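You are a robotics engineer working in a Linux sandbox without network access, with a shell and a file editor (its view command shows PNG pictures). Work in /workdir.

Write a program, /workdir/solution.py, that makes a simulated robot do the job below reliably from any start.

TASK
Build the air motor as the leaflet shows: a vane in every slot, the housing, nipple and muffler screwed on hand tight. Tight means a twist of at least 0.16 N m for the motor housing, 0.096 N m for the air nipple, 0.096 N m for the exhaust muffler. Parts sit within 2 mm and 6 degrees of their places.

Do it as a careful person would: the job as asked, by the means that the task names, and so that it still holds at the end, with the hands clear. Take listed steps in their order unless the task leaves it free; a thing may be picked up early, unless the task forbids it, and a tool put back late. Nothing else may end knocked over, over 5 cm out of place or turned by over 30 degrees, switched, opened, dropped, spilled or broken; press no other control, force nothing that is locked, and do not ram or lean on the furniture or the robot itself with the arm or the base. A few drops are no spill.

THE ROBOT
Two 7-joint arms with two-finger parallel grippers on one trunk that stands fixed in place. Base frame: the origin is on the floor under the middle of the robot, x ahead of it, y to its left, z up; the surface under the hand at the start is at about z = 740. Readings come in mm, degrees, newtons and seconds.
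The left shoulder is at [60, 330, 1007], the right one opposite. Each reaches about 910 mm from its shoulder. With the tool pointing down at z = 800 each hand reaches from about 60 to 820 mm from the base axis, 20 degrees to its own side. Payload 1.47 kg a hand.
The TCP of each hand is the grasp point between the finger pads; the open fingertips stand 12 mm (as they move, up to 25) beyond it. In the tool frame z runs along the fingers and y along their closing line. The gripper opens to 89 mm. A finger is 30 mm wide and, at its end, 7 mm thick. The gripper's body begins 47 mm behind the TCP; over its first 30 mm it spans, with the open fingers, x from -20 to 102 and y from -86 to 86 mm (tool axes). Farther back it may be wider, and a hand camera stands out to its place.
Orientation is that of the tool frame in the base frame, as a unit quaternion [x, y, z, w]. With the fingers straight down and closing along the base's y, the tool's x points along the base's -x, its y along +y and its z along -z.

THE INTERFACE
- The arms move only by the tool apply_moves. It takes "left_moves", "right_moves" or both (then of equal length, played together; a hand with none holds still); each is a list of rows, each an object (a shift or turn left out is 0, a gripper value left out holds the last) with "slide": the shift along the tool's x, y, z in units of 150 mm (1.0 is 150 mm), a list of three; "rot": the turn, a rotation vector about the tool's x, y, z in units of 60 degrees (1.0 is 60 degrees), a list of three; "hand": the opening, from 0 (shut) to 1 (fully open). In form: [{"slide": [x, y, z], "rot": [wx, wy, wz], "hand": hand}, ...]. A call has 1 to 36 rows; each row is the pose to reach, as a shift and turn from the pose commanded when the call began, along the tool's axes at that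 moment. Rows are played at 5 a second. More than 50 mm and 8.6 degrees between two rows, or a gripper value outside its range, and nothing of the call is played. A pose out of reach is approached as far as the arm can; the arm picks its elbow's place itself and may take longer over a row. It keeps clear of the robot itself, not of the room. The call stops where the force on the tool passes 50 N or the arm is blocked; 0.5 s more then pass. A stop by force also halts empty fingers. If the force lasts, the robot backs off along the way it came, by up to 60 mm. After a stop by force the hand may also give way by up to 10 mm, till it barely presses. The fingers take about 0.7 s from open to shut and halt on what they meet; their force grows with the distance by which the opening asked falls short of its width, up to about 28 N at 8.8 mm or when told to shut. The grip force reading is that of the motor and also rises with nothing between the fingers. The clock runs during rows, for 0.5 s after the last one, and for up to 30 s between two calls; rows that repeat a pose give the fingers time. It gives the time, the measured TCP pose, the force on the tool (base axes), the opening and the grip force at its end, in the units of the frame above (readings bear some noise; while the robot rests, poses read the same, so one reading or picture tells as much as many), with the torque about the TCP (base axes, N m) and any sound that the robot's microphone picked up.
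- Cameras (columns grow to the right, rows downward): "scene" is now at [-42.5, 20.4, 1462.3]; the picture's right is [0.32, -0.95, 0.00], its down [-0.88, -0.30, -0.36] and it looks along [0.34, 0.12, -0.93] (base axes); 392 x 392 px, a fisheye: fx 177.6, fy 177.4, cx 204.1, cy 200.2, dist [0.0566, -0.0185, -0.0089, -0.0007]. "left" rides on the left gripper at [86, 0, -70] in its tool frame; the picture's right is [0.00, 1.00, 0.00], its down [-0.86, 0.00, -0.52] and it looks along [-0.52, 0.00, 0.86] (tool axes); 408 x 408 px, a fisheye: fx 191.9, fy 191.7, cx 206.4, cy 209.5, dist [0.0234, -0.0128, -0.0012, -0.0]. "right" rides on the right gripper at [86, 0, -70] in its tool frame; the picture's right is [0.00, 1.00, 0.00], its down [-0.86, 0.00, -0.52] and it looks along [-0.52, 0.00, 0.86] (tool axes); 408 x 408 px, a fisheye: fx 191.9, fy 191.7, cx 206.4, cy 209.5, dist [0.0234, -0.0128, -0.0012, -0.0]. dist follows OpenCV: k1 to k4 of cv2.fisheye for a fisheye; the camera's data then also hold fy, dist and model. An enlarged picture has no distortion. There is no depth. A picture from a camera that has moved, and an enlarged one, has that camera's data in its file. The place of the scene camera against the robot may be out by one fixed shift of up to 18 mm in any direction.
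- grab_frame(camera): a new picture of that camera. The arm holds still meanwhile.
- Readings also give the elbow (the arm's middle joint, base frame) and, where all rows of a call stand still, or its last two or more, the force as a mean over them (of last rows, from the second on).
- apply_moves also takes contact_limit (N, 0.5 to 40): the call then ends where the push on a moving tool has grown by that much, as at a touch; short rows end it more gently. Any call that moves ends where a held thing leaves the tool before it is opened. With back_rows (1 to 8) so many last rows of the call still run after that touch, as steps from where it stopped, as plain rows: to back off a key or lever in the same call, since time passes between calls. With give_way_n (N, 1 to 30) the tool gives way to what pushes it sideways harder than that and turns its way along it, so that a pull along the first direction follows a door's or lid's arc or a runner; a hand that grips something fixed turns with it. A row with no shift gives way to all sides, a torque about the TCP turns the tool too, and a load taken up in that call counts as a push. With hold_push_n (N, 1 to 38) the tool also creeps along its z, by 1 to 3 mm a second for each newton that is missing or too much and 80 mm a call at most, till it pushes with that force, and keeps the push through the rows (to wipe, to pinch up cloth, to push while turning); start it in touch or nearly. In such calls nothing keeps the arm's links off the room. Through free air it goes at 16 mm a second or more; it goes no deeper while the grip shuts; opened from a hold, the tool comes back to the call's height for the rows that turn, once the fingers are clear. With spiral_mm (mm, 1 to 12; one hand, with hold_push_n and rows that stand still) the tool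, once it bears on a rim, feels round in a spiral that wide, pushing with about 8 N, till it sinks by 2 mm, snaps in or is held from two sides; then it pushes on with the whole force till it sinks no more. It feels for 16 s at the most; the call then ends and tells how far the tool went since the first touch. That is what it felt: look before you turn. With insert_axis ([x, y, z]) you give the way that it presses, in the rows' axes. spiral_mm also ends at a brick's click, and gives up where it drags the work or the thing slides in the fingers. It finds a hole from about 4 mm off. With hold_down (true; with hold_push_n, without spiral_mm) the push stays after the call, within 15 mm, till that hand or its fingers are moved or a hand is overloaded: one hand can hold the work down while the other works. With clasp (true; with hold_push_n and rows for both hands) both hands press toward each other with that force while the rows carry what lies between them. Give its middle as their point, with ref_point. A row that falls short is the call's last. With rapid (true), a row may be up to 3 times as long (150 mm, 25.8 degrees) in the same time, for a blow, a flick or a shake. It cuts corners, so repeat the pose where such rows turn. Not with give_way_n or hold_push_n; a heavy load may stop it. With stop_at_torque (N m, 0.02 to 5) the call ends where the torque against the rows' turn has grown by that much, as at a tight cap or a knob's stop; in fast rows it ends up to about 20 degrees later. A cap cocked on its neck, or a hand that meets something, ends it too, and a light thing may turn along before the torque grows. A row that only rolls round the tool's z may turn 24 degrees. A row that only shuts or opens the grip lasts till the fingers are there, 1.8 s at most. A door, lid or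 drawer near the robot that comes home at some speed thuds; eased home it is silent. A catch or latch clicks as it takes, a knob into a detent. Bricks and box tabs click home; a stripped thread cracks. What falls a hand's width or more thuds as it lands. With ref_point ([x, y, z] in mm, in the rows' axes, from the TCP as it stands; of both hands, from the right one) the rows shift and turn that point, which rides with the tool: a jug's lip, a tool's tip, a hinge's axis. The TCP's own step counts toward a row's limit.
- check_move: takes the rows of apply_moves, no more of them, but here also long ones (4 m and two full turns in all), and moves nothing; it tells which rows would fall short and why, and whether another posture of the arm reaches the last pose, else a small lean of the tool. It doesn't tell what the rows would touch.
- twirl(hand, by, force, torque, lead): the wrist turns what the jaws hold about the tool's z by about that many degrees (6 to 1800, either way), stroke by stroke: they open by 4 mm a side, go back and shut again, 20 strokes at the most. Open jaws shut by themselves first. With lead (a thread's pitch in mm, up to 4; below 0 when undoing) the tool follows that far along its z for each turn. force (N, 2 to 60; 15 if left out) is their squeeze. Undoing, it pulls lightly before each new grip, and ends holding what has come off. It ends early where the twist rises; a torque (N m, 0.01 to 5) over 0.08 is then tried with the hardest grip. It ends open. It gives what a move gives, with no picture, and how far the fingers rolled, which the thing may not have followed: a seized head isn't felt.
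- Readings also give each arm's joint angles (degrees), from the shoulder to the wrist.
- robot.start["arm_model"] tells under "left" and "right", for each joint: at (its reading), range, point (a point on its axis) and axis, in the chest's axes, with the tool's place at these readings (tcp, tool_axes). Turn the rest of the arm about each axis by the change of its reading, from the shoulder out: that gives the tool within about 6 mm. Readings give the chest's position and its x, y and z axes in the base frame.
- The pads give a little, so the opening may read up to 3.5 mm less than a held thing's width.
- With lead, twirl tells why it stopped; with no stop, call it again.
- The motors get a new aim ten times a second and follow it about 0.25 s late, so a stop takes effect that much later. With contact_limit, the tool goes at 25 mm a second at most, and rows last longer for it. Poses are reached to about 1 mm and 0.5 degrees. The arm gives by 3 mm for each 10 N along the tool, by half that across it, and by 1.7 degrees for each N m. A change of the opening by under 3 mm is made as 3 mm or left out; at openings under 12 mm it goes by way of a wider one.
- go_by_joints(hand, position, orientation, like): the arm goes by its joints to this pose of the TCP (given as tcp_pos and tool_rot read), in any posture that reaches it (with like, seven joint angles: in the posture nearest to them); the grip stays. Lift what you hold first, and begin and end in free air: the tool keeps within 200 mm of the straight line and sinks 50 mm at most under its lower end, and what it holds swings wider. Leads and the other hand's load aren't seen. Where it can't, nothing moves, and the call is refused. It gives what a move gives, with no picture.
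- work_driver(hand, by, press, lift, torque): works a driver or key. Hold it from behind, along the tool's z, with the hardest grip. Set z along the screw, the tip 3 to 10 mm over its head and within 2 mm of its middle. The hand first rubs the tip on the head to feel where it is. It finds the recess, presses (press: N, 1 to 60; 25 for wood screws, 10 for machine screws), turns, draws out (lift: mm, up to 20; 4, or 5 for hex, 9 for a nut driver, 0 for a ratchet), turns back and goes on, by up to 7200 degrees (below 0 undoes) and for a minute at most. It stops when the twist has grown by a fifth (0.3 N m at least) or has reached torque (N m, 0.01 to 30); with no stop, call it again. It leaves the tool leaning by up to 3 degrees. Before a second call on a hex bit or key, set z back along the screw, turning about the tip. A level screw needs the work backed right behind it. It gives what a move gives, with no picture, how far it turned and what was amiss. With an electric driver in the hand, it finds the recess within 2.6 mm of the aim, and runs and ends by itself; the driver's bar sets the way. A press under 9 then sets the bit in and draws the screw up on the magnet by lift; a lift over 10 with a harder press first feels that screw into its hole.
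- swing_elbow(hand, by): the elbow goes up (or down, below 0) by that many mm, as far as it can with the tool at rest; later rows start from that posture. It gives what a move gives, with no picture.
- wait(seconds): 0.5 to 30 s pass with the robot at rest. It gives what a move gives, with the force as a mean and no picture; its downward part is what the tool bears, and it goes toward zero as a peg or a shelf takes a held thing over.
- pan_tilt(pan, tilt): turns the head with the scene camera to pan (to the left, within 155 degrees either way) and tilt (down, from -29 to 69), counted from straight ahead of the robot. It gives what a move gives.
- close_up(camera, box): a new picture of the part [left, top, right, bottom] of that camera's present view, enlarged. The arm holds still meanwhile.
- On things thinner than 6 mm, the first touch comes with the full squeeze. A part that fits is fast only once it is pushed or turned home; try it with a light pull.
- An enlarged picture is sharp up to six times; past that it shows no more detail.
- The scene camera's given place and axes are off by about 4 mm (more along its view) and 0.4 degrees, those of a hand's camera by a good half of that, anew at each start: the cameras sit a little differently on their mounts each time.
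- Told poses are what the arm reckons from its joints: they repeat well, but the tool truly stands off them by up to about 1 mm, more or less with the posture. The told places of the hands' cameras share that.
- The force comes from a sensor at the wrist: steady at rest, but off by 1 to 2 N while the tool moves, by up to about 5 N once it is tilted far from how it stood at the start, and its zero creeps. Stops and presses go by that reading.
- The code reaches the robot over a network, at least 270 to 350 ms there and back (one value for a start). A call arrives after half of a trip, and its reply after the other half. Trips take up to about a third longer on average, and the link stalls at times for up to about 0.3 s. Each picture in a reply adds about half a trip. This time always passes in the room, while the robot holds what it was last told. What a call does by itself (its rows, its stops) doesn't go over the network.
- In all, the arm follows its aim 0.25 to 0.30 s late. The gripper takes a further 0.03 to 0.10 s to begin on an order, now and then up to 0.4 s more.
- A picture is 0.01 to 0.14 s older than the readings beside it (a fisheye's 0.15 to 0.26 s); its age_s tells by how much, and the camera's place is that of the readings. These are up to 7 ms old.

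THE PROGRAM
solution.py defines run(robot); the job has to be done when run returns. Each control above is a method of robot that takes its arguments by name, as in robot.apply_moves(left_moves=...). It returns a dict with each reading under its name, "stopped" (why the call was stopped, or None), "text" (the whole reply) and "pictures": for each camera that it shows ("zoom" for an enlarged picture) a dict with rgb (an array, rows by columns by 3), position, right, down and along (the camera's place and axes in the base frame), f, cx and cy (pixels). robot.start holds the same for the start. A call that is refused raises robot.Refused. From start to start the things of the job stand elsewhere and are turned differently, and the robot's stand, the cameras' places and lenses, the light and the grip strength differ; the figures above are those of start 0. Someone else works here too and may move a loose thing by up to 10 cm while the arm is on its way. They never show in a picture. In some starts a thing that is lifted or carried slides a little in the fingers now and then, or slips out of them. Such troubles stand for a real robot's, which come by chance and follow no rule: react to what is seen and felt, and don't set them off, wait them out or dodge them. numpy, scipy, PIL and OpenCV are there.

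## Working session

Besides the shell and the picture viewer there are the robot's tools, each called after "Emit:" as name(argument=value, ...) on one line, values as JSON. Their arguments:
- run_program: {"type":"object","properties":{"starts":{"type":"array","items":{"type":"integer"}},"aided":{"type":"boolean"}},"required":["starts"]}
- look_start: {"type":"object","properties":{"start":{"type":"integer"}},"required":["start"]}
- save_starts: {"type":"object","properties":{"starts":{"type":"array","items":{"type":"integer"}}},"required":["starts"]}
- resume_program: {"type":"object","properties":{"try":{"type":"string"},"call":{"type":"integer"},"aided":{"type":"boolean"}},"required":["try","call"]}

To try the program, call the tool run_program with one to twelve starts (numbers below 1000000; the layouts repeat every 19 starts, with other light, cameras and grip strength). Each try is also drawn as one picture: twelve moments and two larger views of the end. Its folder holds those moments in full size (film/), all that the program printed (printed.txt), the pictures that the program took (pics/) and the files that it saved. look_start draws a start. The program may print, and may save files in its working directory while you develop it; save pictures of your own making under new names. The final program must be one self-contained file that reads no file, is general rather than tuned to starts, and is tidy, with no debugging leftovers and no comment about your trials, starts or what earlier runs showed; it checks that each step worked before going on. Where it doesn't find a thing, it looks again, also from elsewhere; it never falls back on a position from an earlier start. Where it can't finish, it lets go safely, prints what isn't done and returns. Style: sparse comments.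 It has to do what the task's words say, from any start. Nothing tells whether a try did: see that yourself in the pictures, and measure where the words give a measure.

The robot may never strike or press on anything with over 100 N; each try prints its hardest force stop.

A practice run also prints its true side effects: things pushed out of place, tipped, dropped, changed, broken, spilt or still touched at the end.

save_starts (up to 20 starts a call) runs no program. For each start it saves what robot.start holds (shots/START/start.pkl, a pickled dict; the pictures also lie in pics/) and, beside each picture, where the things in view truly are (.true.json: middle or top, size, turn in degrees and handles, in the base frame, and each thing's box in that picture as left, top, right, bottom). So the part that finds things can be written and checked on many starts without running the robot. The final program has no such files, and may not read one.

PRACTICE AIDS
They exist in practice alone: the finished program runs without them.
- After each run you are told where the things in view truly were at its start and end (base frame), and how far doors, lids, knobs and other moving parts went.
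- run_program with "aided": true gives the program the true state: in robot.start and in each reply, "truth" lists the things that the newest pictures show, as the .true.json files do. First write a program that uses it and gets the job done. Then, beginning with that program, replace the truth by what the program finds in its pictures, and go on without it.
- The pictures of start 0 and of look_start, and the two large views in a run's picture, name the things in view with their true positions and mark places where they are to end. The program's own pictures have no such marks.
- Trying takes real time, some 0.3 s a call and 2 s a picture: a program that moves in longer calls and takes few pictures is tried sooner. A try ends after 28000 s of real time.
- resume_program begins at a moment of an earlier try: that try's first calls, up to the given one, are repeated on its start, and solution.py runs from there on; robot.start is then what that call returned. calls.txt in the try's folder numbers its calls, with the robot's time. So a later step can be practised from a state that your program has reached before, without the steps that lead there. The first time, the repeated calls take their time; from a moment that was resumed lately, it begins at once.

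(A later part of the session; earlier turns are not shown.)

```bash
cd /workdir && cat src/f_plan.py src/g_hands.py
```

```text
# ---------------------------------------------------------------- choosing a hand and a grasp

# A low grasp has so little to hold that the fingertips go down till they touch what the part lies on.
Grasp = namedtuple('Grasp', 'tool width opening cost low', defaults=(False,))
Plan = namedtuple('Plan', 'arm start grasp goal')

# Upright parts: the height of the fingertips on the part, its width there, and the opening to come down with.
HOLDS = {BEARING: (4, 26, 36), LINER: (16, 57.7, 70), ROTOR: (54, 9.9, 24), VANE: (27.5, 3, 14),
         PLATE: (7.5, 34, 46), HOUSING: (41, 64.7, 78), NIPPLE: (23, 12, 24), MUFFLER: (24, 14.5, 26)}
# Round parts that have fallen over: where along them they can be gripped, and their width there.
SIDE_HOLDS = {BEARING: [(4, 26)], LINER: [(18, 57.7), (30, 57.7)], ROTOR: [(28, 40), (68, 9.9)], PLATE: [(3, 57.6)],
              HOUSING: [(42, 64.7), (16, 64.7)], NIPPLE: [(14.5, 19)], MUFFLER: [(14.5, 19)]}
FITTINGS = (NIPPLE, MUFFLER)
LEANS = {0: 0, 15: 8, -15: 8, 30: 20, -30: 20}
STEEP_LEANS = {30: 0, 37: 0, 45: 2, 53: 5, 60: 8}
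CORNER = 11.5


def pinch(point, width, spin, pitch=0.0, along=0.0):
    """Tool pose that has a point between the pads, 5 mm behind their tips and at the given tool x."""
    return pose(point) @ aim(spin, pitch) @ shift(x=-along, z=5 - tip(width))


def lowered(tool, width, level):
    """A tool pose shifted along z till the lowest point of the fingers is at a level."""
    hand = hand_points(round(width))
    return shift(z=level - apply(tool, hand[hand[:, 2] > 0])[:, 2].min()) @ tool


def twins(shape, T):
    """The poses that a part could just as well be said to have."""
    if shape in (VANE, LINER, BEARING):
        return [S for S in (T, T @ shift(z=shape.height) @ turn(X * 180)) if tilt(S) < 125]
    return [T]


def stands(shape, T):
    return min(map(tilt, twins(shape, T))) < (35 if shape is ROTOR else 8)


def lies_level(shape, T):
    return shape in FITTINGS and 84 < tilt(T) < 102


def upright_grasps(shape):
    level, width, opening = HOLDS[shape]
    for spin, (pitch, cost) in product(range(0, 360, 180 if shape is VANE else 15), LEANS.items()):
        sides = {-9: 0, 9: 12} if shape is VANE else {9 * np.sign(pitch) * (shape is PLATE): 0}
        for along, extra in sides.items() if shape is not BEARING or not pitch else ():
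            yield Grasp(pinch(Z * (level + 5), width, spin, pitch, along), width, opening, cost + extra)


def end_grasps(shape, T):
    """Grasps of a lying round part by its two ends."""
    up = unit(T[2, :3] * [1, 1, 0])
    middle = pose(Z * shape.height / 2, np.c_[np.cross(Z, up), Z, up])
    for spin, along, (pitch, cost) in product((0, 180), (0, -9, 9), LEANS.items()) if abs(tilt(T) - 90) < 13 else ():
        yield Grasp(middle @ pinch((0, 0, 0), shape.height, spin, pitch, along), shape.height,
                    shape.height + 7, 20 + cost + abs(along))


def tumbled_grasps(shape, T):
    """Grasps across a round part that lies anyhow, at any lean and as deep as may be."""
    for (level, width), lean, k, along, depth in product(SIDE_HOLDS[shape], range(-60, 61, 15), (-1, 1),
                                                         (0, -CORNER, CORNER), (3, 0, -2.5)):
        tool = pinch(Z * level, width, heading(T[2, :3]) + 90 + 90 * k, k * (tilt(T) - lean), along) @ shift(z=depth)
        hand = hand_points(round(width + 10))
        if all(shape.distance(apply(pose(T[2, :3] * z) @ tool, hand)).min() > 2 for z in (0, 15)):
            yield Grasp(tool, width, width + 10, abs(lean) / 10 + abs(along) + 2 * (3 - depth) ** 2)
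    yield from end_grasps(shape, T)


def fitting_grasps(shape, T):
    """Grasps of a lying fitting by its round top, leaning so that it can be stood up, by its hexagon and by its ends."""
    up, top = heading(T[2, :3]), 11.3 if shape is NIPPLE else 14.5
    grasps = list(end_grasps(shape, T))
    for (lean, cost), k in product(STEEP_LEANS.items(), (-1, 1)):
        level = 18.5 + 3.5 / math.cos(math.radians(lean)) + (21 - top) * math.tan(math.radians(lean))
        grasps.append(Grasp(pinch(Z * level, top, up + 90 + 90 * k, k * lean, -CORNER * k), top, 26, cost))
    for z, k in product((15, 23, 7, 29, 0), (-1, 1)):
        grasps.append(Grasp(pinch(Z * z, 19, up + 90 + 90 * k, k * 90), 19, 26, abs(z - 15) / 3 - 5))
    floor = apply(T, Z * 14.5)[2] - 8.55
    return [grasp._replace(tool=inv(T) @ lowered(T @ grasp.tool, grasp.width, floor + 1.3)) for grasp in grasps]


def vane_grasps(T):
    """Grasps of a fallen vane with a corner of the leaning fingers: across it, which can stand it up, or by its ends."""
    k = int(abs(T[2, 1]) > abs(T[2, 0]))
    up, across = np.eye(3)[k] * np.sign(T[2, k]), (3, 10)[k]
    underside = pose(Z * VANE.height / 2 - up * (5, 1.5)[k], np.c_[Z, np.cross(up, Z), up])
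    holds = [(x, 180, across, 0) for x in (13, 2, -10)] + [(0, 90, VANE.height, 30)]
    for (x, spin, width, cost), lean, side, gap in product(holds, (15, 30, 45, 60), (-1, 1), (10, 6)):
        tool = lowered(pinch(X * x, width, spin - 90 + 90 * side, side * lean, side * CORNER), width + gap, 1.3)
        yield Grasp(underside @ tool, width, max(13, width + gap), cost + abs(lean - 40) / 3 + 20 - 2 * gap, True)


def grasps_of(shape, T):
    if stands(shape, T) or shape is VANE and tilt(T) < 25:
        return upright_grasps(shape)
    if shape is VANE:
        return vane_grasps(T)
    return fitting_grasps(shape, T) if lies_level(shape, T) else tumbled_grasps(shape, T)


class Planner:
    """Rates tool poses for the things as they stand now."""

    def __init__(self, cell, *skip):
        self.cell, self.others, self.memory = cell, cell.others(*skip), {}

    def remember(self, rate, tool, detail):
        key = rate.__name__, (np.round(tool * [20, 20, 20, 2]) + 0.0).tobytes(), detail
        if key not in self.memory:
            self.memory[key] = rate(tool, detail)
        return self.memory[key]

    def tightness(self, tool, opening):
        if angle(tool[:3, 2], -Z) > 65:
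            return math.inf
        gaps, floor = self.cell.clearance([shift(z=z) @ tool for z in (0, 7, 25, 55, 85)], opening, self.others)
        return 40 / gaps[1:].min() if min(gaps.min(), floor[0]) > 0.7 else math.inf

    def reaches(self, tool, arm):
        return all(arm.kinematics.slack(shift(z=z) @ tool) > 6 for z in (0, 55))

    def best(self, options, arms=None):
        """The cheapest of the options (cost, [(tool, opening), ...], result) that some arm can work through."""
        rated = []
        for cost, stops, result in options:
            for tool, opening in stops:
                cost += self.remember(self.tightness, tool, opening) if cost < math.inf else 0
            if cost < math.inf:
                cost += abs(wrap(yaw_of(stops[0][0]) - yaw_of(stops[-1][0]))) / 90
                rated += [(cost + sum(arm.stretch(tool) for tool, _ in stops) / 80, arm, stops, result)
                          for arm in arms or self.cell.arms if arms or not self.cell.carried(arm)]
        for _, arm, stops, result in sorted(rated, key=lambda item: item[0]):
            if all(self.remember(self.reaches, tool, arm) for tool, _ in stops):
                return arm, result
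        return None, None

    def carry(self, shape, T, goals):
        """A plan to take a shape from a pose to one of the goals (pose, cost), or None."""
        goals = [(goal, cost) for S, cost in goals for goal in twins(shape, S)]
        arm, choice = self.best(
            (grasp.cost + cost, [(start @ grasp.tool, grasp.opening), (goal @ grasp.tool, grasp.width + 7)], (start, grasp, goal))
            for start in twins(shape, T) for grasp in grasps_of(shape, start) for goal, cost in goals)
        return arm and Plan(arm, *choice)


# ---------------------------------------------------------------- picking and placing

# Heights on the base: of the first look, of the rims that are met, of letting go (as planned and at most) and of the seat.
Way = namedtuple('Way', 'hover rims drops deep seat x swerve', defaults=(0, 0))
PROBES = [(0, 0), (0, 0), (0.7, 0), (-0.7, 0), (0, 0.7), (0, -0.7), (1.4, 0), (-1.4, 0), (2.1, 0), (-2.1, 0)]
# The leans at which a fallen part may be put down, the best first.
RIGHTINGS = (0, 30, 60, 75, 90, 180)
# The opening with which the fingertips bear on a part's top.
PRESSING = {BEARING: 16, LINER: 47, ROTOR: 0, VANE: 0, PLATE: 24}


class Handling(Survey):
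    def seize(self, part, arm, grasp):
        """Closes a hand on a part, after a last look at it from just above."""
        shape, before = part.shape, part.frame
        tool = before @ grasp.tool
        rise = max(40, spot(lowered(tool, grasp.opening, apply(before, shape.hull)[:, 2].max() + 18))[2] - spot(tool)[2])
        self.travel(arm, shift(z=rise) @ tool, grasp.opening)
        self.expect(arm, part, 12, (3, 3, 0.3, 1, 1, 1) if part.carrier and shape is VANE else None)
        k = 0 if tilt(before) < 20 else 2
        spin = wrap(heading(part.frame[:3, k]) - heading(before[:3, k])) * bool(k or shape.period)
        if norm(part.middle - middle_of(shape, before)) > 7 or abs(spin) > 12:
            raise Trouble(f'the {shape.name} has moved')
        tool = pose(part.middle) @ turn(Z * spin) @ pose(-middle_of(shape, before)) @ tool
        if shape is BEARING and stands(shape, before):
            tool, rise = self.feel_top(arm, part, tool), 27
            arm.move(shift(z=12) @ tool, grasp.opening, 4, rest=3)
        self.descend(arm, shift(z=1.5 * grasp.low) @ tool, rise - 15)
        if grasp.low and arm.touch(6):
            arm.move(shift(z=-1.8) @ arm.aimed, rest=1)
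            note('touch', arm, tool)
        for opening in (grasp.width + 3, max(0, grasp.width - 4)) if grasp.low or shape is BEARING else (0,):
            arm.grip(opening)
        note('grip', arm, tool, arm.opening)
        if arm.empty or not grasp.width - 5 < arm.opening < grasp.width + 2:
            raise Trouble(f'the fingers missed the {shape.name}')
        self.take(arm, part)

    def feel_top(self, arm, part, tool):
        """Corrects the height of a bearing and of its grasp by a touch, since it leaves the fingers little to hold."""
        level, width, _ = HOLDS[BEARING]
        top = shift(z=BEARING.height - level + tip(PRESSING[BEARING]) - tip(width)) @ tool
        arm.move(shift(z=20) @ top, PRESSING[BEARING], 10, rest=2)
        if not arm.move(shift(z=4) @ top, step=4, contact_limit=4) or not arm.touch(8, 3):
            part.lost = True
            raise Trouble('the bearing is not at the height at which it was seen')
        note('touch', arm, top)
        error = shift(z=spot(arm.tool)[2] - spot(top)[2])
        part.put(error @ part.frame, part.carrier)
        arm.lift(6, 3)
        return error @ tool

    def descend(self, arm, tool, height):
        """Comes straight down to a tool pose, feeling for anything in the way."""
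        near, close = shift(z=height) @ tool, shift(z=5) @ tool
        arm.move(near, rest=1)
        arm.play(arm.route(near, close, 5) + arm.route(close, tool, 1.7) + [tool], contact_limit=4)
        note('down', arm, tool)
        if spot(arm.tool)[2] - spot(tool)[2] > 3:
            raise Trouble('the fingers came down on something')
        arm.settle(tool, contact_limit=4)

    def take(self, arm, part):
        """Notes that the fingers hold a part; they have pushed it to their middle and squared it up."""
        local = inv(arm.tool) @ part.frame
        middle, axis = middle_of(part.shape, local), local[:3, 2]
        square = turn(np.degrees(np.cross(axis, unit(axis * ([1, 0, 1] if abs(axis[1]) < 0.7 else Y)))))
        part.put(arm.tool @ pose(middle * [1, 0, 1]) @ square @ pose(-middle) @ local, arm)

    def pick(self, part, plan):
        note('plan', part.shape.name, plan.arm.side, show(plan.start @ plan.grasp.tool), show(plan.goal @ plan.grasp.tool))
        part.put(plan.start, part.carrier)
        self.seize(part, plan.arm, plan.grasp)
        plan.arm.lift(20, 5)

    def check_held(self, arm, part):
        if arm.empty or not self.see_held(arm, part):
            part.lost = True
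            raise Trouble(f'the {part.shape.name} is not in the fingers as it was')

    def lower(self, arm, part, path, heights):
        """Lowers the held part along path(z), slowly at the given heights; gives the height reached."""
        floor = spot(path(0))[2]
        z, rows = spot(part.frame)[2] - floor, []
        while z > heights[-1]:
            z = max(heights[-1], z - np.clip(min(z - h for h in heights if z > h - 3) / 2, 1.1, 5))
            rows.append(path(z) @ inv(part.local))
        arm.play(rows + rows[-1:], contact_limit=5)
        note('lower', arm, rows[-1], spot(part.frame)[2] - floor)
        return spot(part.frame)[2] - floor

    def release(self, arm, part, T, carrier=None):
        arm.grip(max(arm.opening + 8, 13))
        part.put(T, carrier)
        arm.lift(45, 8, rest=2)

    def see_base(self, arm, base):
        self.see_manifold(arm)
        if base.shape is ROTOR:
            base.local = shift(z=ROTOR_SEAT) @ turn(Z * heading(base.local[:3, 0]))
            self.expect(arm, base, 2, (1, 1, 0.05, 0.1, 0.1, 8), [turn(Z * a) for a in range(-24, 25, 6)])

    def align(self, arm, part, base, place, looks):
        """Brings the held part to a place on the base, going by what the camera sees of both."""
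        for _ in range(looks):
            self.see_base(arm, base)
            goal = base.frame @ place @ inv(part.local)
            error = norm(spot(inv(base.frame @ place) @ part.frame)[:2])
            note('align', arm, goal, error)
            if error < 1.2 and norm(turn_of(inv(arm.tool) @ goal)) < 1.5:
                return
            arm.move(goal, rest=1)

    def insert(self, arm, part, way, base, place):
        """Lowers the held part into its place and lets go; where it meets a rim, tries a little to the side."""
        drop, entry = place[2, 3], way.rims[0] + 5
        swerve = way.swerve * (unit(spot(place) * [1, 1, 0]) if way.x else X)

        def at(z, probe=(0, 0)):
            aside = apply(turn(Z * yaw_of(place @ inv(part.local))), (*probe, 0))
            return pose(aside + Z * (z - drop) + swerve * np.clip((z - 37) / 5, 0, 1)) @ place

        self.travel(arm, base.frame @ at(way.hover) @ inv(part.local))
        self.check_held(arm, part)
        self.align(arm, part, base, at(way.hover), 1)
        for k, probe in enumerate(PROBES):
            above = base.frame @ at(entry + 6 * (k == 1), probe) @ inv(part.local)
            arm.go(arm.route(arm.aimed, above, 8) + [above] * 2)
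            if k == 1 or part.shape is not VANE:
                self.check_held(arm, part)
            self.align(arm, part, base, at(entry, probe), 3)
            path, heights = lambda z: base.frame @ at(z, probe), (*way.rims, drop - 2)
            height = self.lower(arm, part, path, heights)
            for _ in way.rims if part.shape not in (VANE, BEARING) else ():
                before = height
                if height > way.deep and not arm.empty:
                    arm.wiggle()
                    height = self.lower(arm, part, path, heights)
                if height > before - 2:
                    break
            if height < way.deep + 0.6 * min(k, 2) or arm.empty:
                return self.release(arm, part, base.frame @ at(way.seat), base)
        self.put_away(arm, part)
        raise Trouble(f'the {part.shape.name} does not go in')

    def free_places(self, part, lean):
        """Poses on a clear patch of the bench, the handiest first, with the part turned up to at most a lean."""
        shape, T = part.shape, part.frame
        T = turn(Y * min(0, lean - tilt(T))) @ turn(Z * -heading(T[:3, 2])) @ T
        rest = shift(*-middle_of(shape, T)[:2], self.bench - apply(T, shape.hull)[:, 2].min()) @ T
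        places = self.centre * [1, 1, 0] + grid(np.arange(-190, -60, 30), np.arange(-240, 241, 30), [0])
        rooms = room(places[:, None] + disc(shape.radius + 20, 10) + Z * (self.bench + 5), self.others(part))
        costs = norm(places - self.centre * [1, 1, 0] + X * 140, axis=1) / 20 - rooms.min(1)
        return [pose(places[k]) @ S @ rest for k in np.argsort(costs)[:12:3] if rooms[k].min() > 5 for S in spins(360, 30)]

    def set_down(self, arm, part, T):
        self.travel(arm, shift(z=35) @ T @ inv(part.local))
        if arm.empty:
            raise Trouble(f'the {part.shape.name} is not in the fingers')
        seen = self.see_held(arm, part)
        arm.move(shift(z=30) @ T @ inv(part.local))
        if self.lower(arm, part, lambda z: shift(z=z) @ T, (0, -4) if seen else (20, 10, 0, -8)) > (5 if seen else 25):
            raise Trouble(f'something is in the way of the {part.shape.name}')
        self.release(arm, part, T)

    def in_hand(self, part, goals):
        """The best of the goals (pose, cost) to which the hand that holds a part can bring it, or None."""
        arm = part.carrier
        options = ((cost, [(shift(z=3) @ T @ inv(part.local), arm.opening + 8)], k) for k, (T, cost) in enumerate(goals))
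        return Planner(self, part).best(options, [arm])[1]

    def put_away(self, arm, part):
        """Sets a held part down on the bench, as upright as may be, to be looked for afresh."""
        for lean in RIGHTINGS:
            goals = [(T, k / 6) for k, T in enumerate(self.free_places(part, lean))]
            k = self.in_hand(part, goals)
            if k is not None:
                self.set_down(arm, part, goals[k][0])
                part.lost = True
                return
        raise Trouble(f'there is no room to put the {part.shape.name} down')

    def relay(self, part, planner, goals):
        """A plan that brings a part to a place on the bench where it can be taken better, or None."""
        shape, start = part.shape, part.frame
        level = lies_level(shape, start)
        for T in self.free_places(part, 180 * level) if level or stands(shape, start) else ():
            plan = planner.carry(shape, start, [(T, 0)])
            if plan and planner.carry(shape, T, goals):
                return plan
        for lean in (180,) if level else RIGHTINGS:
            places = [T for T in self.free_places(part, lean) if tilt(T) < tilt(start) - 5 or norm(spot(T) - spot(start)) > 50]
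            plan = planner.carry(shape, start, [(T, k / 6) for k, T in enumerate(places)])
            if plan:
                return plan
        return None

    def fetch(self, part, goals):
        """Takes a part so that the hand can bring it to one of the goals, by way of the bench if need be."""
        shape = part.shape
        for _ in range(5):
            planner, ready = Planner(self, part), stands(shape, part.frame) or lies_level(shape, part.frame)
            plan = ready and planner.carry(shape, part.frame, goals)
            if plan:
                return self.pick(part, plan)
            plan = self.relay(part, planner, goals)
            if not plan:
                break
            self.pick(part, plan)
            self.set_down(plan.arm, part, plan.goal)
            if not ready:
                part.lost = True
                self.find_again(part)
        part.lost = True
        raise Trouble(f'no hand can bring the {shape.name} to its place')
```

```bash
cd /workdir && cat src/h_job.py; cat dev.py devrun.py full.py
```

```text
# ---------------------------------------------------------------- the job

LOWER_BEARING = Way(82, (34,), (31,), 31.7, 26)
LINER_WAY = Way(82, (PIN_TOP,), (34,), 38, 34)
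ROTOR_WAY = Way(82, (62.4, 34), (ROTOR_SEAT,), 29.5, ROTOR_SEAT, swerve=-1.5)
VANE_WAY = Way(70, (43.2,), (17.1, 22.1, 25.6, 30.6), 36, 7.6, 14.2, 0.5)
PLATE_WAY = Way(125, (106, PIN_TOP), (70,), 72.5, 70)
UPPER_BEARING = Way(125, (106, 84.2), (81.2,), 81.9, 76)
HOUSING_WAY = Way(125, (76, 45, 34), (27.3,), 29.8, 27.3)
NIPPLE_WAY = Way(50, (DECK,), (17.7,), 19.9, 17.7, PORT_X)
MUFFLER_WAY = Way(50, (DECK,), (17.7,), 19.9, 17.7, -PORT_X)

# The part's place and final height, the fingertips' height, the width gripped, the longest stroke and the twist to reach.
Thread = namedtuple('Thread', 'x seat level width opening strokes twist')
THREADS = {HOUSING: Thread(0, 22.6, 64, 64.7, 75, (92, 70, 50, 30), 0.26),
           NIPPLE: Thread(PORT_X, 13.8, 26, 17, 25, (54, 48), 0.16),
           MUFFLER: Thread(-PORT_X, 13.8, 26, 17, 25, (54, 48), 0.16)}
SPARE_TURN = 10
TRIES = 8


class Job(Handling):
    def __init__(self, robot):
        super().__init__(robot)
        self.mounted = []

    def places(self, part, way):
        """The base that takes a part, and the poses (with their costs) in which it may be let go there."""
        if part.shape is VANE:
            rotor = self.the(ROTOR)
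            free = [S for S in spins(360, 60) if all(angle(S[:3, 0], spot(vane.local) * [1, 1, 0]) > 30
                                                     for vane in self.carried(rotor))]
            return rotor, [(S @ shift(way.x, 0, z) @ F, (z - way.drops[0]) / 2)
                           for S, z, F in product(free, way.drops, spins(360, 180))]
        keyed = part.shape.period == 360
        return self.the(MANIFOLD), [(shift(way.x, 0, way.drops[0]) @ S, 0) for S in spins(0 if keyed else 360, 15)]

    def nearest_arm(self, part):
        return min(self.arms, key=lambda arm: norm(spot(arm.tool) - part.middle))

    def height_of(self, part):
        """The height at which a mounted part is seen on its base; infinite where it is not seen from any side."""
        shape, seat = part.shape, part.local
        play = 1.5 if shape is VANE else 0.3
        turns = spins(60, 7.5) if shape.period == 60 else [np.eye(4)]
        guesses = [shift(z=z) @ S for z in ((0, 2, 7, 13, 20) if shape is VANE else (0, 2, 4.5, 7)) for S in turns]
        for arm in chain([self.nearest_arm(part)], self.walk_round(shape, part.frame)):
            self.see_base(arm, part.carrier)
            view = self.see(arm, part, 1, (play, play, 2, 1.5, 1.5, 5), guesses)
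            seen = view and (shape is not VANE or view.share('umber', apply(part.frame, grid(range(-3, 4), [0], [35.6]))) > 0.5)
            height, spin = part.local[2, 3], heading(part.local[:3, 0])
            part.local = pose(spot(seat)) @ turn(Z * spin) if shape.period == 60 else seat
            note('SEAT', shape.name, height if seen else None, seat[2, 3])
            if seen:
                return height
        return math.inf

    def press(self, part):
        """Pushes a part down on its seat with the fingertips."""
        gap, planner, near = PRESSING[part.shape], Planner(self, part), self.nearest_arm(part)
        tools = [pinch(Z * (part.shape.height + 5), gap, spin) for spin in range(0, 360, 15)]
        options = [(abs(wrap(yaw_of(part.frame @ T) - yaw_of(near.tool))) / 30, [(shift(z=2) @ part.frame @ T, gap)], T) for T in tools]
        arm, tool = planner.best(options, [near])
        if not arm:
            arm, tool = planner.best(options)
        if arm:
            self.travel(arm, shift(z=45) @ part.frame @ tool, gap)
            self.see_base(arm, part.carrier)
            tool = part.frame @ tool
            arm.move(shift(z=35) @ tool, rest=1)
            arm.play([shift(z=z) @ tool for z in (30, 25, 20, 16, 12, 9, *np.arange(7, -5, -1.0))],
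                     contact_limit=4 if part.shape is VANE else 10)
            note('down', arm, tool)
            arm.lift(45, 8, rest=2)

    def mount(self, part, way):
        base, places = self.places(part, way)
        if part.carrier is not base:
            goals = [(base.frame @ place, cost) for place, cost in places]
            if part.carrier not in self.arms:
                self.fetch(part, goals)
            k = self.in_hand(part, goals)
            if k is None:
                self.put_away(part.carrier, part)
                raise Trouble(f'the hand cannot bring the {part.shape.name} to its place')
            arm, place = part.carrier, places[k][0]
            try:
                self.insert(arm, part, way, base, place)
            except Trouble:
                if part.carrier is arm and arm.empty and norm(spot(inv(base.frame @ place) @ part.frame)[:2]) < 3:
                    part.put(base.frame @ shift(z=way.seat - place[2, 3]) @ place, base)
                raise
        highest = way.seat + {VANE: 4, BEARING: 1.5}.get(part.shape, 2.5)
        height = self.height_of(part)
        if highest < height < math.inf and part.shape in PRESSING:
            self.press(part)
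            height = self.height_of(part)
        if height > highest:
            part.lost = True
            raise Trouble(f'the {part.shape.name} is not on its seat')
        self.mounted.append(part)

    def mount_vane(self):
        """Goes on with the vane at hand, else takes one that has fallen or the next in the rack."""
        waiting = [vane for vane in self.all(VANE) if vane not in self.mounted]
        vane = min(waiting, key=lambda vane: (vane.carrier not in (*self.arms, self.the(ROTOR)), vane.put_off // 2,
                                              vane.carrier is not None, -vane.middle[1]))
        try:
            self.mount(vane, VANE_WAY)
        except Trouble:
            vane.put_off += vane.carrier is None
            raise

    def stroke_plan(self, planner, manifold, thread):
        """The hand, first tool pose on the manifold and length of the strokes that screw a part down."""
        def tool(spin):
            return pinch((thread.x, 0, thread.level + 5), thread.width, spin)

        for stroke in thread.strokes:
            steps = np.linspace(0, stroke + SPARE_TURN, 2 + stroke // 15)
            arm, spin = planner.best((0, [(manifold @ tool(spin - step), thread.opening) for step in steps], spin)
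                                     for spin in range(0, 360, 6))
            if arm:
                return arm, tool(spin), stroke
        return None

    def screw(self, part):
        manifold, thread = self.the(MANIFOLD), THREADS[part.shape]
        plan = self.stroke_plan(Planner(self, part), manifold.frame, thread)
        if not plan:
            raise Trouble(f'no hand can turn the {part.shape.name}')
        arm, first, stroke = plan
        note('strokes', arm.side, yaw_of(manifold.frame @ first), stroke)
        self.travel(arm, manifold.frame @ shift(z=50) @ first, thread.opening)
        self.see_manifold(arm)
        first = manifold.frame @ first
        self.descend(arm, first, 40)
        for _ in range(1600 // stroke):
            zero = arm.read('ft_torque')[2]
            if not thread.width - 4 < arm.grip(thread.width - 4.6) < thread.width + 4:
                raise Trouble(f'the fingers missed the {part.shape.name}')
            rolls = [*np.linspace(6, stroke, 2 + stroke // 22), stroke]
            free = arm.nudge([turn(Z * a) for a in rolls], stop_at_torque=0.08)
            note('stroke', arm.opening, arm.read('ft_torque')[2] - zero, arm.read('ft_force'), free)
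            tight = not free and self.tighten(arm, yaw_of(first) - stroke - SPARE_TURN, zero + thread.twist)
            arm.grip(thread.opening)
            if tight:
                break
            if free:
                arm.nudge([turn(Z * -a) for a in rolls])
            arm.settle(first)
        else:
            raise Trouble(f'the {part.shape.name} does not get tight')
        arm.lift(50, 8, rest=2)
        part.local = shift(z=thread.seat - part.local[2, 3]) @ part.local
        if self.height_of(part) > thread.seat + 2:
            raise Trouble(f'the {part.shape.name} is not screwed home')

    def tighten(self, arm, last_yaw, twist):
        """Turns on in small steps with the hardest grip; True once the twist is there."""
        arm.grip(0)
        while wrap(yaw_of(arm.tool) - last_yaw) > 1.5:
            arm.nudge([turn(Z * 2.5)] * 3)
            note('tighten', arm.opening, arm.read('ft_torque')[2], twist)
            if arm.read('ft_torque')[2] > twist:
                return True
        return False

    def place_manifold(self):
        """Slides the manifold a little where it is too far off for the hands, or too near a leaflet."""
        manifold = self.the(MANIFOLD)
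        start, planner = manifold.frame, Planner(self, *self.things)

        def workable(T):
            return room(apply(T, [Z * 75]), self.leaflets(), 99)[0] > 72 and all(
                any(all(planner.reaches(T @ pinch((x, 0, 31), 17, spin + a), arm) for a in (-32, 0, 32)) for arm in self.arms)
                for x, spin in ((PORT_X, 180), (-PORT_X, 0)))

        if workable(start):
            return
        loose = self.others(*(thing for thing in self.things if thing.rests_on(manifold)))
        outline = grid(np.linspace(-82, 82, 21), np.linspace(-33, 33, 9), [5])
        for step in sorted(disc(130, 7), key=lambda step: (norm(spot(start) + step - self.centre) > 45, norm(step * [1, 4, 0]))):
            goal = pose(step) @ start
            way = np.array([apply(pose(step * t) @ start, outline) for t in (0.5, 1)])
            if room(way, loose).min() < 4 or not workable(shift(5) @ goal):
                continue
            grasps = [Grasp(pinch((x, 0, 13), 66, spin, pitch), 66, 80, cost + abs(x) / 30)
                      for x, spin, (pitch, cost) in product((-60, -30, 60), (0, 180), LEANS.items())]
            arm, grasp = Planner(self).best((grasp.cost, [(start @ grasp.tool, 80)], grasp) for grasp in grasps)
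            if arm:
                self.seize(manifold, arm, grasp)
                arm.move(pose((spot(goal) - spot(manifold.frame)) * [1, 1, 0]) @ arm.aimed, step=4, rest=1, contact_limit=15)
                self.release(arm, manifold, manifold.frame)
                return self.see_manifold(arm)
        raise Trouble('the manifold is out of reach')

    def recover(self):
        """Finds out what each hand still holds, and puts down what has shifted in it beyond telling."""
        for arm in self.arms:
            for part in self.carried(arm):
                arm.grip(arm.asked)
                if arm.empty or part.shape is MANIFOLD:
                    part.put(part.frame)
                    part.lost = True
                elif part.lost:
                    self.put_away(arm, part)
            if not self.carried(arm) and arm.opening < 80:
                arm.grip(max(arm.opening + 8, 13))

    def persist(self, step, *arguments):
        """Does a step, clearing up and trying again where it goes wrong."""
        for tries in range(TRIES):
            try:
                if tries:
                    self.recover()
                if step != self.survey:
                    for thing in self.things:
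                        if thing.lost:
                            self.find_again(thing)
                    self.place_manifold()
                return step(*arguments)
            except Trouble as trouble:
                note('TROUBLE', trouble)
                if tries == TRIES - 1 or isinstance(trouble, Impasse):
                    raise

    def steps(self):
        yield 'finding the parts', self.survey
        bearings = self.all(BEARING)
        yield 'first bearing', self.mount, bearings[0], LOWER_BEARING
        yield 'liner', self.mount, self.the(LINER), LINER_WAY
        yield 'rotor', self.mount, self.the(ROTOR), ROTOR_WAY
        for k in range(6):
            yield f'vane {k + 1}', self.mount_vane
        yield 'end plate', self.mount, self.the(PLATE), PLATE_WAY
        yield 'second bearing', self.mount, bearings[1], UPPER_BEARING
        for shape, way in ((HOUSING, HOUSING_WAY), (NIPPLE, NIPPLE_WAY), (MUFFLER, MUFFLER_WAY)):
            yield f'putting on the {shape.name}', self.mount, self.the(shape), way
            yield f'screwing down the {shape.name}', self.screw, self.the(shape)

    def clear_hands(self):
        with suppress(Trouble):
            self.recover()
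        for arm in self.arms:
            with suppress(Trouble):
                for part in self.carried(arm):
                    self.put_away(arm, part)
            with suppress(Trouble):
                self.transit(arm, arm.home)

    def build(self):
        for k, (name, *step) in enumerate(self.steps()):
            if k < DEV.get('done', 0): continue  # dev
            note('STEP', k, name)
            try:
                self.persist(*step)
            except Trouble as trouble:
                print(f'Not done: {name} and all after it ({trouble}).')
                break
        else:
            print('The air motor is built.')
        self.clear_hands()
"""development helpers: load src pieces into a namespace, draw fits"""
import glob,pickle,sys,os
def source():
    return ''.join(open(f).read() for f in sorted(glob.glob('/workdir/src/[a-z]_*.py')))
def load(ns):
    for f in sorted(glob.glob('/workdir/src/[a-z]_*.py')): exec(compile(open(f).read(),f,'exec'),ns)
    exec(compile(open('/workdir/devtools.py').read(),'devtools','exec'),ns)
def load_run(ns):
    load(ns); exec(compile(open('/workdir/devrun.py').read(),'devrun','exec'),ns)
"""logging, state saving and resuming for practice runs (exec'd into the program's namespace)"""
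import time,traceback
class Counting:
    def __init__(s,robot,n=0): s._r,s.n=robot,n; s.truth=None; s.start=robot.start; s.Refused=robot.Refused
    def __getattr__(s,k):
        f=getattr(s._r,k)
        def g(**a):
            s.n+=1
            if DEV['cell'].link.reading['t']>DEV.get('cap',1e9): raise RuntimeError('time cap')
            cut=DEV.pop('inject',None) if k=='apply_moves' else None
            if cut:
                key=[x for x in a if x.endswith('_moves')][0]; rows=a[key][:cut+3]; w=DEV['cell'].link.reading[key[:-5]+'opening']
                for row in rows[cut:]: row['hand']=min(1,(w+12)/89)
                f(**{key:rows}); s.n+=1; r=dict(f(**{key:[{'hand':0}]*4})); r['stopped']='INJECTED drop'; log('INJECT',cut); return r
            r=f(**a); s.truth=r.get('truth',s.truth)
            extra=[l for l in r.get('text','').split('\n') if any(w in l.lower() for w in('sound','heard','thud','crack','click'))]
            if extra: log('SOUND',extra)
            if r.get('stopped') and 'changed by as much' not in r['stopped'] and 'the torque' not in r['stopped']: log('STOP',r['stopped'][:200])
            return r
        return g
DEV={}
LOG=open('log.txt','w')
def log(*a): print(f"[{DEV['robot'].n} {DEV['cell'].link.reading['t']:.0f}s]",*a,flush=True,file=LOG)
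def note(kind,*a):
    if kind in('see','held','confirm'):
        view,thing,T,score,others=a; n=DEV['robot'].n
        d=spot(T)-spot(thing.frame); r=turn_of(T@inv(thing.frame))
        if kind=='held': R=thing.carrier.tool[:3,:3]; d=(middle_of(thing.shape,T)-thing.middle)@R; r=r@R
        if kind=='see' and thing.carrier: d=spot(inv(thing.carrier.frame)@T)
        log(kind,thing.shape.name,f'{score:.2f}',show(T),'d',d,'r',r.round(1))
        Image.fromarray(draw(view,[(thing.shape,T)],2,others,f'{n} {kind} {thing.shape.name} {score:.2f}')).save(f'o{n:03d}.jpg',quality=88)
        DEV.setdefault('views',[]).append((n,kind,thing.shape.name,dump(view),thing.frame,T,[(s.name,S) for s,S in others],[(x.tool,x.opening) for x in DEV['cell'].arms]))
    elif kind=='inspect':
        views,thing,T,score,others=a; n=DEV['robot'].n
        log(kind,thing.shape.name,f'{score:.2f}',show(T),'seed',spot(thing.frame))
        Image.fromarray(np.hstack([draw(v,[(thing.shape,T)],1,others,f'{n} {kind} {score:.2f}') for v in views])).save(f'o{n:03d}.jpg',quality=88)
        DEV.setdefault('views',[]).append((n,kind,thing.shape.name,[dump(v) for v in views],thing.frame,T,[(shape_names().get(id(s)),S) for s,S in others],truth()))
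    elif kind=='overview':
        view,thing=a; n=DEV['robot'].n; Image.fromarray(view.rgb).save(f'o{n:03d}.jpg',quality=88)
        DEV.setdefault('views',[]).append((n,kind,thing.shape.name,dump(view),thing.frame,None,[(shape_names().get(id(s)),S) for s,S in DEV['cell'].others(thing)],truth()))
    elif kind in('down','grip','align','lower','touch'):
        arm,goal=a[:2]; st=DEV['cell'].link.reading.get('stopped')
        log(kind,'off',spot(arm.tool)-spot(goal),turn_of(arm.tool@inv(goal)).round(1),'F',arm.read('ft_force'),*[np.round(x,2) for x in a[2:]],st or '')
    elif kind=='STEP': DEV['done']=a[0]; log('=====',*a); save_state(DEV['cell'])
    elif kind=='TROUBLE': log('TROUBLE',*a); DEV['troubles']=DEV.get('troubles',0)+1
    else: log(kind,*[np.round(x,2) if isinstance(x,(float,np.ndarray)) else x for x in a])
def truth(): return DEV['robot'].truth
def shape_names(): return {id(v):k for k,v in globals().items() if isinstance(v,Shape)}
def save_state(cell,tag=''):
    N=shape_names(); n=DEV['robot'].n; objs=cell.things+cell.arms
    st=dict(n=n,done=DEV.get('done',0),bench=cell.bench,centre=cell.centre,start=DEV['start'],things=[(N[id(t.shape)],t.local,objs.index(t.carrier) if t.carrier else None,{k:v for k,v in vars(t).items() if k not in('shape','local','carrier')}) for t in cell.things],mounts=[a.mount for a in cell.arms],mounted=[cell.things.index(t) for t in cell.mounted])
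    pickle.dump(st,open(f'state{n}.pkl','wb')); log('STATE',tag)
def begin(robot,cls,resume=None):
    st=pickle.load(open('/workdir/runs/'+resume,'rb')) if resume else None
    R=Counting(robot,st['n'] if st else 0); now=robot.start
    if st: R.start=st['start']
    DEV.update(robot=R,start={k:v for k,v in R.start.items() if k!='truth'}); cell=DEV['cell']=cls(R)
    if st:
        cell.link.reading=now; cell.bench=st['bench']; cell.centre=st.get('centre'); DEV['done']=st.get('done',0)
        cell.things=[Thing(globals()[n],L) for n,L,_,_ in st['things']]; objs=cell.things+cell.arms
        for t,(_,_,c,extra) in zip(cell.things,st['things']): t.carrier=objs[c] if c is not None else None; vars(t).update(extra)
        cell.mounted=[cell.things[k] for k in st['mounted']]
        for a,m in zip(cell.arms,st['mounts']): a.mount=m; a.calibrated=True
    return cell
def finish(): pickle.dump(DEV.get('views',[]),open('views.pkl','wb'))

def inject(plan):
    """plan: {shape name: [fraction of the first long carry, ...]}: opens the hand there, to practise the recovery"""
    go=Arm.go
    def patched(arm,poses,opening=None):
        held=DEV['cell'].carried(arm)
        if held and len(poses)>8 and norm((spot(poses[-1])-spot(arm.tool))[:2])>40 and plan.get(held[0].shape.name):
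            f=plan[held[0].shape.name].pop(0)
            if f is not None: DEV['inject']=max(1,min(32,int(f*len(poses))))
        go(arm,poses,opening)
    Arm.go=patched
import sys; sys.path.insert(0,'/workdir')
import dev; dev.load_run(globals())
def run(robot):
    c=begin(robot,Job,None)
    DEV['cap']=2600
    try: c.build()
    except Exception: traceback.print_exc(file=LOG); print('CRASH')
    print('steps',DEV.get('done'),'troubles',DEV.get('troubles',0))
    finish()
```

```bash
cd /workdir && cat devtools.py; ls; ls runs | tail -30; for s in 39 41; do echo "== $s"; grep -n "TROUBLE\|=====" runs/029_start$s/log.txt; done
```

```text
import pickle
from PIL import Image
np.set_printoptions(precision=2,suppress=True,linewidth=200)
def show(T): return f'[{T[0,3]:.2f} {T[1,3]:.2f} {T[2,3]:.2f}] h{heading(T[:3,0]):.1f} z({np.degrees(T[0,2]):.1f},{np.degrees(T[1,2]):.1f})'
def draw(view,items,k=2,others=(),text=None):
    im=cv2.resize(view.rgb,None,fx=k,fy=k,interpolation=cv2.INTER_CUBIC)
    for i,(shape,T) in enumerate(items):
        rows=view.edges(shape,T,[o for j,o in enumerate(items) if j!=i]+list(others))
        if not len(rows): continue
        P,uv,n=view.trace(rows,T); off,ok=view.nearest_edges(uv,n,2)
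        for p,o,e in zip(uv,ok,off):
            cv2.circle(im,tuple(((p+.5)*k*16-8).astype(int).tolist()),14,(0,255,0) if o and abs(e)<1 else (255,0,255),-1,cv2.LINE_AA,4)
    if text: cv2.putText(im,text,(4,12*k),0,.4*k,(255,255,0),1,cv2.LINE_AA)
    return im
def dump(view): return (dict(rgb=view.rgb,f=view.f,cx=view.centre[0],cy=view.centre[1]),view.camera,[f.astype(np.float32) for f in view.fingers])
def tune(build,p,groups,free,reaches=(3,2,1,.6,.4)):
    """groups: list of [views,T,spread,others]; fits params and the poses jointly"""
    from scipy.optimize import least_squares
    p=dict(p)
    for reach in reaches:
        M=[]; s=build(p)
        for gi,g in enumerate(groups):
            for v in g[0]:
                eye=apply(inv(g[1]),spot(v.camera)); allr=s.outline(eye); vis=v.edges(s,g[1],g[3])
                keep={r.tobytes() for r in vis}; idx=np.array([i for i,r in enumerate(allr) if r.tobytes() in keep],int)
                if len(idx)<5: continue
                P,uv,n=v.trace(allr[idx],g[1]); w=max(2,reach*v.scale(spot(g[1]))); off,ok=v.nearest_edges(uv,n,w)
                base=allr[idx][ok][:,:3]; dP=[]
                for k in free:
                    for h in(1e-4,-1e-4):
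                        o=build({**p,k:p[k]+h}).outline(eye)
                        if len(o)==len(allr): break
                    dP.append((o[idx][ok][:,:3]-base)/h)
                M.append((gi,v,base,np.array(dP).reshape(len(free),-1,3),(uv+n*off[:,None])[ok],n[ok],w/3))
        def poses(x): return [pose(spot(g[1])+d[:3],(turn(d[3:])@g[1])[:3,:3]) for g,d in zip(groups,x[len(free):].reshape(-1,6))]
        def res(x):
            T=poses(x); o=[]
            for gi,v,base,dP,e,n,w in M:
                r=((v.project(apply(T[gi],base+np.tensordot(x[:len(free)],dP,1)))-e)*n).sum(1)
                o.append(np.sign(r)*w*np.sqrt(np.log1p((r/w)**2)))
            return np.concatenate(o+[x[:len(free)]/3]+[3*d/np.array(g[2]) for g,d in zip(groups,x[len(free):].reshape(-1,6))])
        x=least_squares(res,np.zeros(len(free)+6*len(groups)),max_nfev=10).x
        for k,d in zip(free,x): p[k]+=d
        for g,T in zip(groups,poses(x)): g[1]=T
    print({k:round(float(v),2) for k,v in p.items()})
    return p
def note(*a,**k): pass
__pycache__
cal.py
dev.py
devrun.py
devtools.py
fake.py
full.py
kin.py
layouts.py
lib0.py
lint.py
mont.py
old
par.sh
pics
runs
shots
solution.py
src
start0
t1.py
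t10.py
t11.py
t12.py
t13.py
t14.py
t15.py
t16.py
t17.py
t18.py
t19.py
t2.py
t3.py
t4.py
t5.py
t6.py
t7.py
t8.py
t9.py
022_start27
022_start28
022_start29
022_start30
022_start31
022_start32
022_start33
022_start34
023_start27
024_start8
025_start8
026_start35
026_start36
026_start37
026_start38
027_start16
027_start17
027_start18
028_start17
028_start36
028_start55
028_start74
029_start39
029_start40
029_start41
029_start42
029_start43
029_start44
029_start45
029_start48
== 39
1:[0 0s] ===== 0 finding the parts
13:[48 89s] ===== 1 first bearing
32:[74 139s] ===== 2 liner
51:[96 182s] ===== 3 rotor
69:[115 217s] ===== 4 vane 1
76:[125 244s] TROUBLE the vane is not in the fingers as it was
106:[186 415s] ===== 5 vane 2
113:[197 443s] TROUBLE the vane is not in the fingers as it was
128:[249 584s] TROUBLE no hand can bring the vane to its place
165:[321 802s] ===== 6 vane 3
172:[331 828s] TROUBLE the vane is not in the fingers as it was
196:[378 956s] ===== 7 vane 4
203:[389 981s] TROUBLE the vane is not in the fingers as it was
224:[433 1074s] ===== 8 vane 5
231:[443 1100s] TROUBLE the vane is not in the fingers as it was
274:[519 1282s] ===== 9 vane 6
296:[547 1331s] ===== 10 end plate
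314:[567 1376s] ===== 11 second bearing
333:[595 1425s] ===== 12 putting on the housing
351:[616 1468s] ===== 13 screwing down the housing
376:[679 1580s] ===== 14 putting on the nipple
401:[713 1664s] ===== 15 screwing down the nipple
430:[802 1816s] ===== 16 putting on the muffler
455:[835 1882s] ===== 17 screwing down the muffler
== 41
1:[0 0s] ===== 0 finding the parts
12:[47 91s] ===== 1 first bearing
35:[82 159s] ===== 2 liner
53:[100 192s] ===== 3 rotor
71:[118 226s] ===== 4 vane 1
78:[126 247s] TROUBLE the left arm stopped on its way: stopped in row 4 (left hand): the held thing left the tool; the commanded pose is now the measured one
93:[178 431s] TROUBLE the fingers missed the vane
98:[186 445s] TROUBLE the fingers missed the vane
115:[208 477s] ===== 5 vane 2
133:[229 517s] ===== 6 vane 3
167:[269 589s] ===== 7 vane 4
175:[278 620s] TROUBLE the right arm stopped on its way: stopped in row 34 (right hand): the held thing left the tool; the commanded pose is now the measured one
178:[294 653s] TROUBLE no hand can bring the vane to its place
181:[308 699s] TROUBLE no hand can bring the vane to its place
203:[346 789s] ===== 8 vane 5
209:[353 809s] TROUBLE the fingers missed the vane
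214:[361 823s] TROUBLE the fingers missed the vane
215:[363 825s] TROUBLE no hand can bring the vane to its place
218:[379 859s] TROUBLE no hand can bring the vane to its place
225:[402 927s] TROUBLE the fingers missed the vane
230:[409 939s] TROUBLE the fingers missed the vane
231:[410 940s] TROUBLE no hand can bring the vane to its place
234:[425 973s] TROUBLE no hand can bring the vane to its place
```

```bash
cd /workdir && sed -n 69,135p runs/029_start39/log.txt | cut -c1-220
```

```text
[115 217s] ===== 4 vane 1
[115 217s] STATE 
[115 217s] plan vane left [420.25 266.14 796.02] h-0.1 z(0.0,-0.0) [537.39 -86.03 835.85] h-44.2 z(-0.0,-0.1)
[119 230s] see vane 0.83 [409.74 265.49 743.89] h-0.2 z(-0.3,-0.0) d [-1.51 89.34  3.91] r [ 0.  -0.3 -0.2]
[121 234s] down off [-0.05  0.05 -0.04] [ 0.   0.1 -0.2] F [ 0.1  0.3 -0.1] 
[122 236s] grip off [ 0.05  0.05 -0.04] [ 0.   0.1 -0.1] F [ 0.2  0.3 -0.1] 2.7 
[125 244s] held vane 0.30 [507.89 -75.13 836.17] h-165.7 z(-0.8,-0.0) d [-0.14 -1.24  0.12] r [ 0.  -0.5  1.5]
[125 244s] TROUBLE the vane is not in the fingers as it was
[128 254s] held vane 0.36 [360.36 -38.50 774.31] h37.1 z(0.7,0.1) d [-0.05 -1.25  0.13] r [ 0.1 -0.6  1.5]
[130 259s] lower off [ 0.48 -0.42  3.81] [0.2 0.1 0.1] F [-0.2  0.3  0.2] -0.2 stopped in row 12 (left hand): the force on the tool changed by as much as was asked; the commanded pose now lies on the row's line, as far a
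[139 275s] confirm vane 0.45 [362.30 -41.15 736.68] h-122.0 z(-1.4,-0.0) d [-2.68  1.1  -3.32] r [   1.5   -0.8 -122. ]
[140 275s] confirm vane 0.00 [509.41 -247.14 757.06] h-3.9 z(-21.2,38.4) d [-20.72 -19.74   3.06] r [-40.1 -30.1 -15.1]
[141 275s] confirm vane 0.47 [524.73 -287.25 759.00] h-7.1 z(-21.0,38.8) d [-1.58 -2.54  5.  ] r [-39.7 -31.3 -18.5]
[142 275s] confirm vane 0.00 [469.75 -345.42 744.60] h130.0 z(43.9,36.8) d [-33.14   6.76   0.6 ] r [ 92.   84.3 124.7]
[151 331s] inspect vane 0.00 [524.73 -287.25 759.00] h-7.1 z(-21.0,38.8) seed [ 524.73 -287.25  759.  ]
[160 358s] inspect vane 0.67 [363.71 -41.49 739.60] h37.8 z(-0.0,0.5) seed [362.3  -41.15 736.68]
[160 358s] plan vane right [370.82 -35.98 792.14] h37.8 z(-0.0,-0.0) [537.39 -86.03 835.85] h-44.2 z(-0.0,-0.1)
[163 380s] see vane 0.92 [363.17 -40.99 740.00] h40.2 z(0.0,0.0) d [-0.54  0.5   0.  ] r [-0.   0.   2.4]
[165 385s] down off [0.05 0.48 0.46] [ 0.1 -0.2  0.3] F [0.  0.2 0.8] 
[166 386s] grip off [0.15 0.48 0.46] [ 0.1 -0.2  0.3] F [0.  0.1 0.6] 3.3 
[169 395s] held vane 0.53 [506.64 -72.76 836.41] h-163.0 z(-0.4,0.0) d [-0.02  1.05  0.17] r [ 0.1 -0.5 -1.3]
[170 395s] see manifold 0.97 [521.87 -68.69 740.29] h89.7 z(-0.0,0.1) d [1.16 1.4  0.31] r [-0.  -0.1 -0.1]
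[171 395s] see rotor 0.94 [521.65 -69.13 766.89] h134.8 z(-0.1,0.1) d [-0.5   0.19 26.6 ] r [ 0.  -0.  -0.8]
[171 395s] align off [-0.88 -0.49 -0.52] [ 0.1 -0.3  2.2] F [0.  0.2 0.9] 0.72 
[174 400s] see manifold 0.96 [521.90 -69.05 740.29] h89.7 z(-0.1,0.1) d [ 0.04 -0.36  0.01] r [ 0.  -0.1  0.1]
[175 400s] see rotor 0.94 [521.76 -69.39 766.89] h135.0 z(-0.1,0.1) d [-0.39  0.08 26.6 ] r [ 0.  -0.   0.1]
[175 400s] align off [0.49 0.77 0.2 ] [ 0.  -0.1 -0.4] F [ 0.  -0.1  0.9] 0.99 
[176 404s] lower off [-0.17 -0.3  28.1 ] [ 0.   0.1 -0.2] F [-0.1  0.   1.3] 43.19 stopped in row 7 (right hand): the force on the tool changed by as much as was asked; the commanded pose now lies on the row's line, as f
[178 405s] held vane 0.54 [506.58 -72.86 820.81] h-164.8 z(0.2,0.2) d [-0.1  -0.02  0.15] r [ 0.   0.3 -0.3]
[179 405s] see manifold 0.97 [521.94 -69.17 740.31] h89.7 z(-0.2,0.1) d [ 0.03 -0.13  0.02] r [ 0.  -0.1 -0. ]
[180 405s] see rotor 0.94 [521.80 -69.37 766.91] h134.6 z(-0.2,0.1) d [-0.25  0.03 26.6 ] r [-0.  -0.  -0.3]
[180 405s] align off [-0.37  0.1   5.82] [-0.1  0.4  0.5] F [-0.1  0.1  0.9] 0.8 
[181 412s] lower off [-0.18  0.33  0.01] [-0.2 -0.   0.1] F [0.  0.2 1.4] 15.11 
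[184 415s] see manifold 0.97 [521.92 -69.03 740.11] h89.8 z(-0.3,0.1) d [-0.01  0.15 -0.2 ] r [-0.  -0.1  0.1]
[185 415s] see rotor 0.85 [522.32 -69.48 766.71] h135.9 z(-0.3,0.1) d [-0.5  -0.53 26.59] r [ 0.  -0.   1.2]
[186 415s] see vane 0.80 [507.64 -74.18 776.18] h-163.9 z(-1.4,0.1) d [ 7.23 13.56  9.54] r [ 0.  -1.1  0.2]
[186 415s] SEAT vane 9.54 7.6
[186 415s] ===== 5 vane 2
[186 415s] STATE 
[186 415s] plan vane left [420.20 230.14 796.02] h-0.1 z(0.0,-0.0) [538.62 -85.50 836.06] h-44.1 z(0.3,-0.1)
[190 429s] see vane 0.82 [409.81 229.37 743.89] h-0.2 z(-0.3,0.0) d [-1.39 53.22  3.9 ] r [-0.  -0.3 -0.2]
[192 433s] down off [0.38 0.66 0.27] [ 0.3 -0.1  0.1] F [-0.3  0.  -0.2] 
[194 436s] grip off [-0.02 -0.24 -0.03] [ 0.3 -0.1  0.1] F [-0.9  0.  -0.4] 2.7 
[197 443s] held vane 0.32 [517.96 -82.72 837.13] h-103.9 z(-1.0,-0.1) d [-0.17  0.16  0.09] r [ 0.6 -0.4 -0.1]
[197 443s] TROUBLE the vane is not in the fingers as it was
[200 453s] held vane 0.37 [360.42 -40.23 775.35] h109.1 z(-0.1,0.7) d [-0.11 -1.25  0.11] r [ 0.1 -0.6  1.4]
[202 458s] lower off [ 0.31 -0.59  3.93] [-0.1  0.2  0. ] F [-0.5  0.1  0. ] -0.06 stopped in row 11 (left hand): the force on the tool changed by as much as was asked; the commanded pose now lies on the row's line, as f
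[211 476s] confirm vane 0.84 [329.47 -54.65 753.65] h111.9 z(47.8,20.0) d [-12.9   -4.71  13.65] r [40.4 63.1 97. ]
[220 498s] inspect vane 0.83 [328.64 -54.67 741.87] h111.9 z(53.1,21.6) seed [329.47 -54.65 753.65]
[220 498s] plan vane right [344.96 -49.26 769.74] h113.1 z(-11.5,31.3) [331.96 -100.72 770.14] h121.0 z(-15.7,29.4)
[223 530s] see vane 0.72 [328.70 -54.12 742.06] h111.7 z(53.1,21.5) d [0.07 0.55 0.19] r [-1.3 -0.6 -0.1]
[225 534s] down off [-0.23  0.24  0.55] [-0.  -0.1  0.2] F [0.1 0.2 0.9] 
[227 538s] touch off [ 0.27 -0.06 -1.65] [-0.1 -0.1  0.2] F [ 0.7 -1.1  5.8] 
[229 540s] grip off [-0.53 -0.26 -0.95] [-0.1  0.2  0. ] F [-0.8 -0.5  7.1] 35.7 
[232 546s] slid 0.73 0.8
[232 546s] held vane 0.80 [316.45 -107.24 775.63] h119.4 z(49.8,28.4) d [-1.45  0.04  2.01] r [ 0.1 -2.4  0.2]
[234 551s] lower off [0.07 0.29 1.36] [-0.1  0.5  0.1] F [-0.3  0.2  4.5] -2.5 
[240 560s] confirm vane 0.86 [345.06 -91.60 754.82] h-59.8 z(-47.6,-27.0) d [12.99  7.74 14.82] r [ 64.6 -39.2 -50.1]
[249 584s] inspect vane 0.83 [316.21 -108.22 740.56] h120.2 z(49.5,28.8) seed [345.06 -91.6  754.82]
[249 584s] TROUBLE no hand can bring the vane to its place
[254 605s] confirm vane 0.87 [344.88 -92.06 755.63] h-59.8 z(-47.3,-26.9) d [16.38  9.6  15.63] r [ 63.9 -38.6 -50.4]
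[263 630s] inspect vane 0.82 [346.80 -90.27 740.78] h-59.6 z(-49.4,-29.0) seed [344.88 -92.06 755.63]
[263 630s] plan vane right [320.32 -105.37 770.02] h-149.2 z(24.5,13.6) [347.83 -64.59 770.85] h60.7 z(24.3,43.3)
[266 656s] see vane 0.84 [347.09 -88.62 741.63] h-59.7 z(-49.5,-28.9) d [0.29 1.65 0.85] r [ 0.7 -1.1 -0.1]
[268 661s] down off [0.42 0.28 0.62] [ 0.1  0.1 -0.4] F [-0.3  0.1  0.4] 
[270 664s] touch off [-0.18  0.08 -1.08] [ 0.2  0.3 -0.3] F [-1.8 -0.9  7. ] 
[272 666s] grip off [ 0.12  0.88 -1.18] [0.3 0.2 0. ] F [-2.6  0.9  6.5] 10.5 
```

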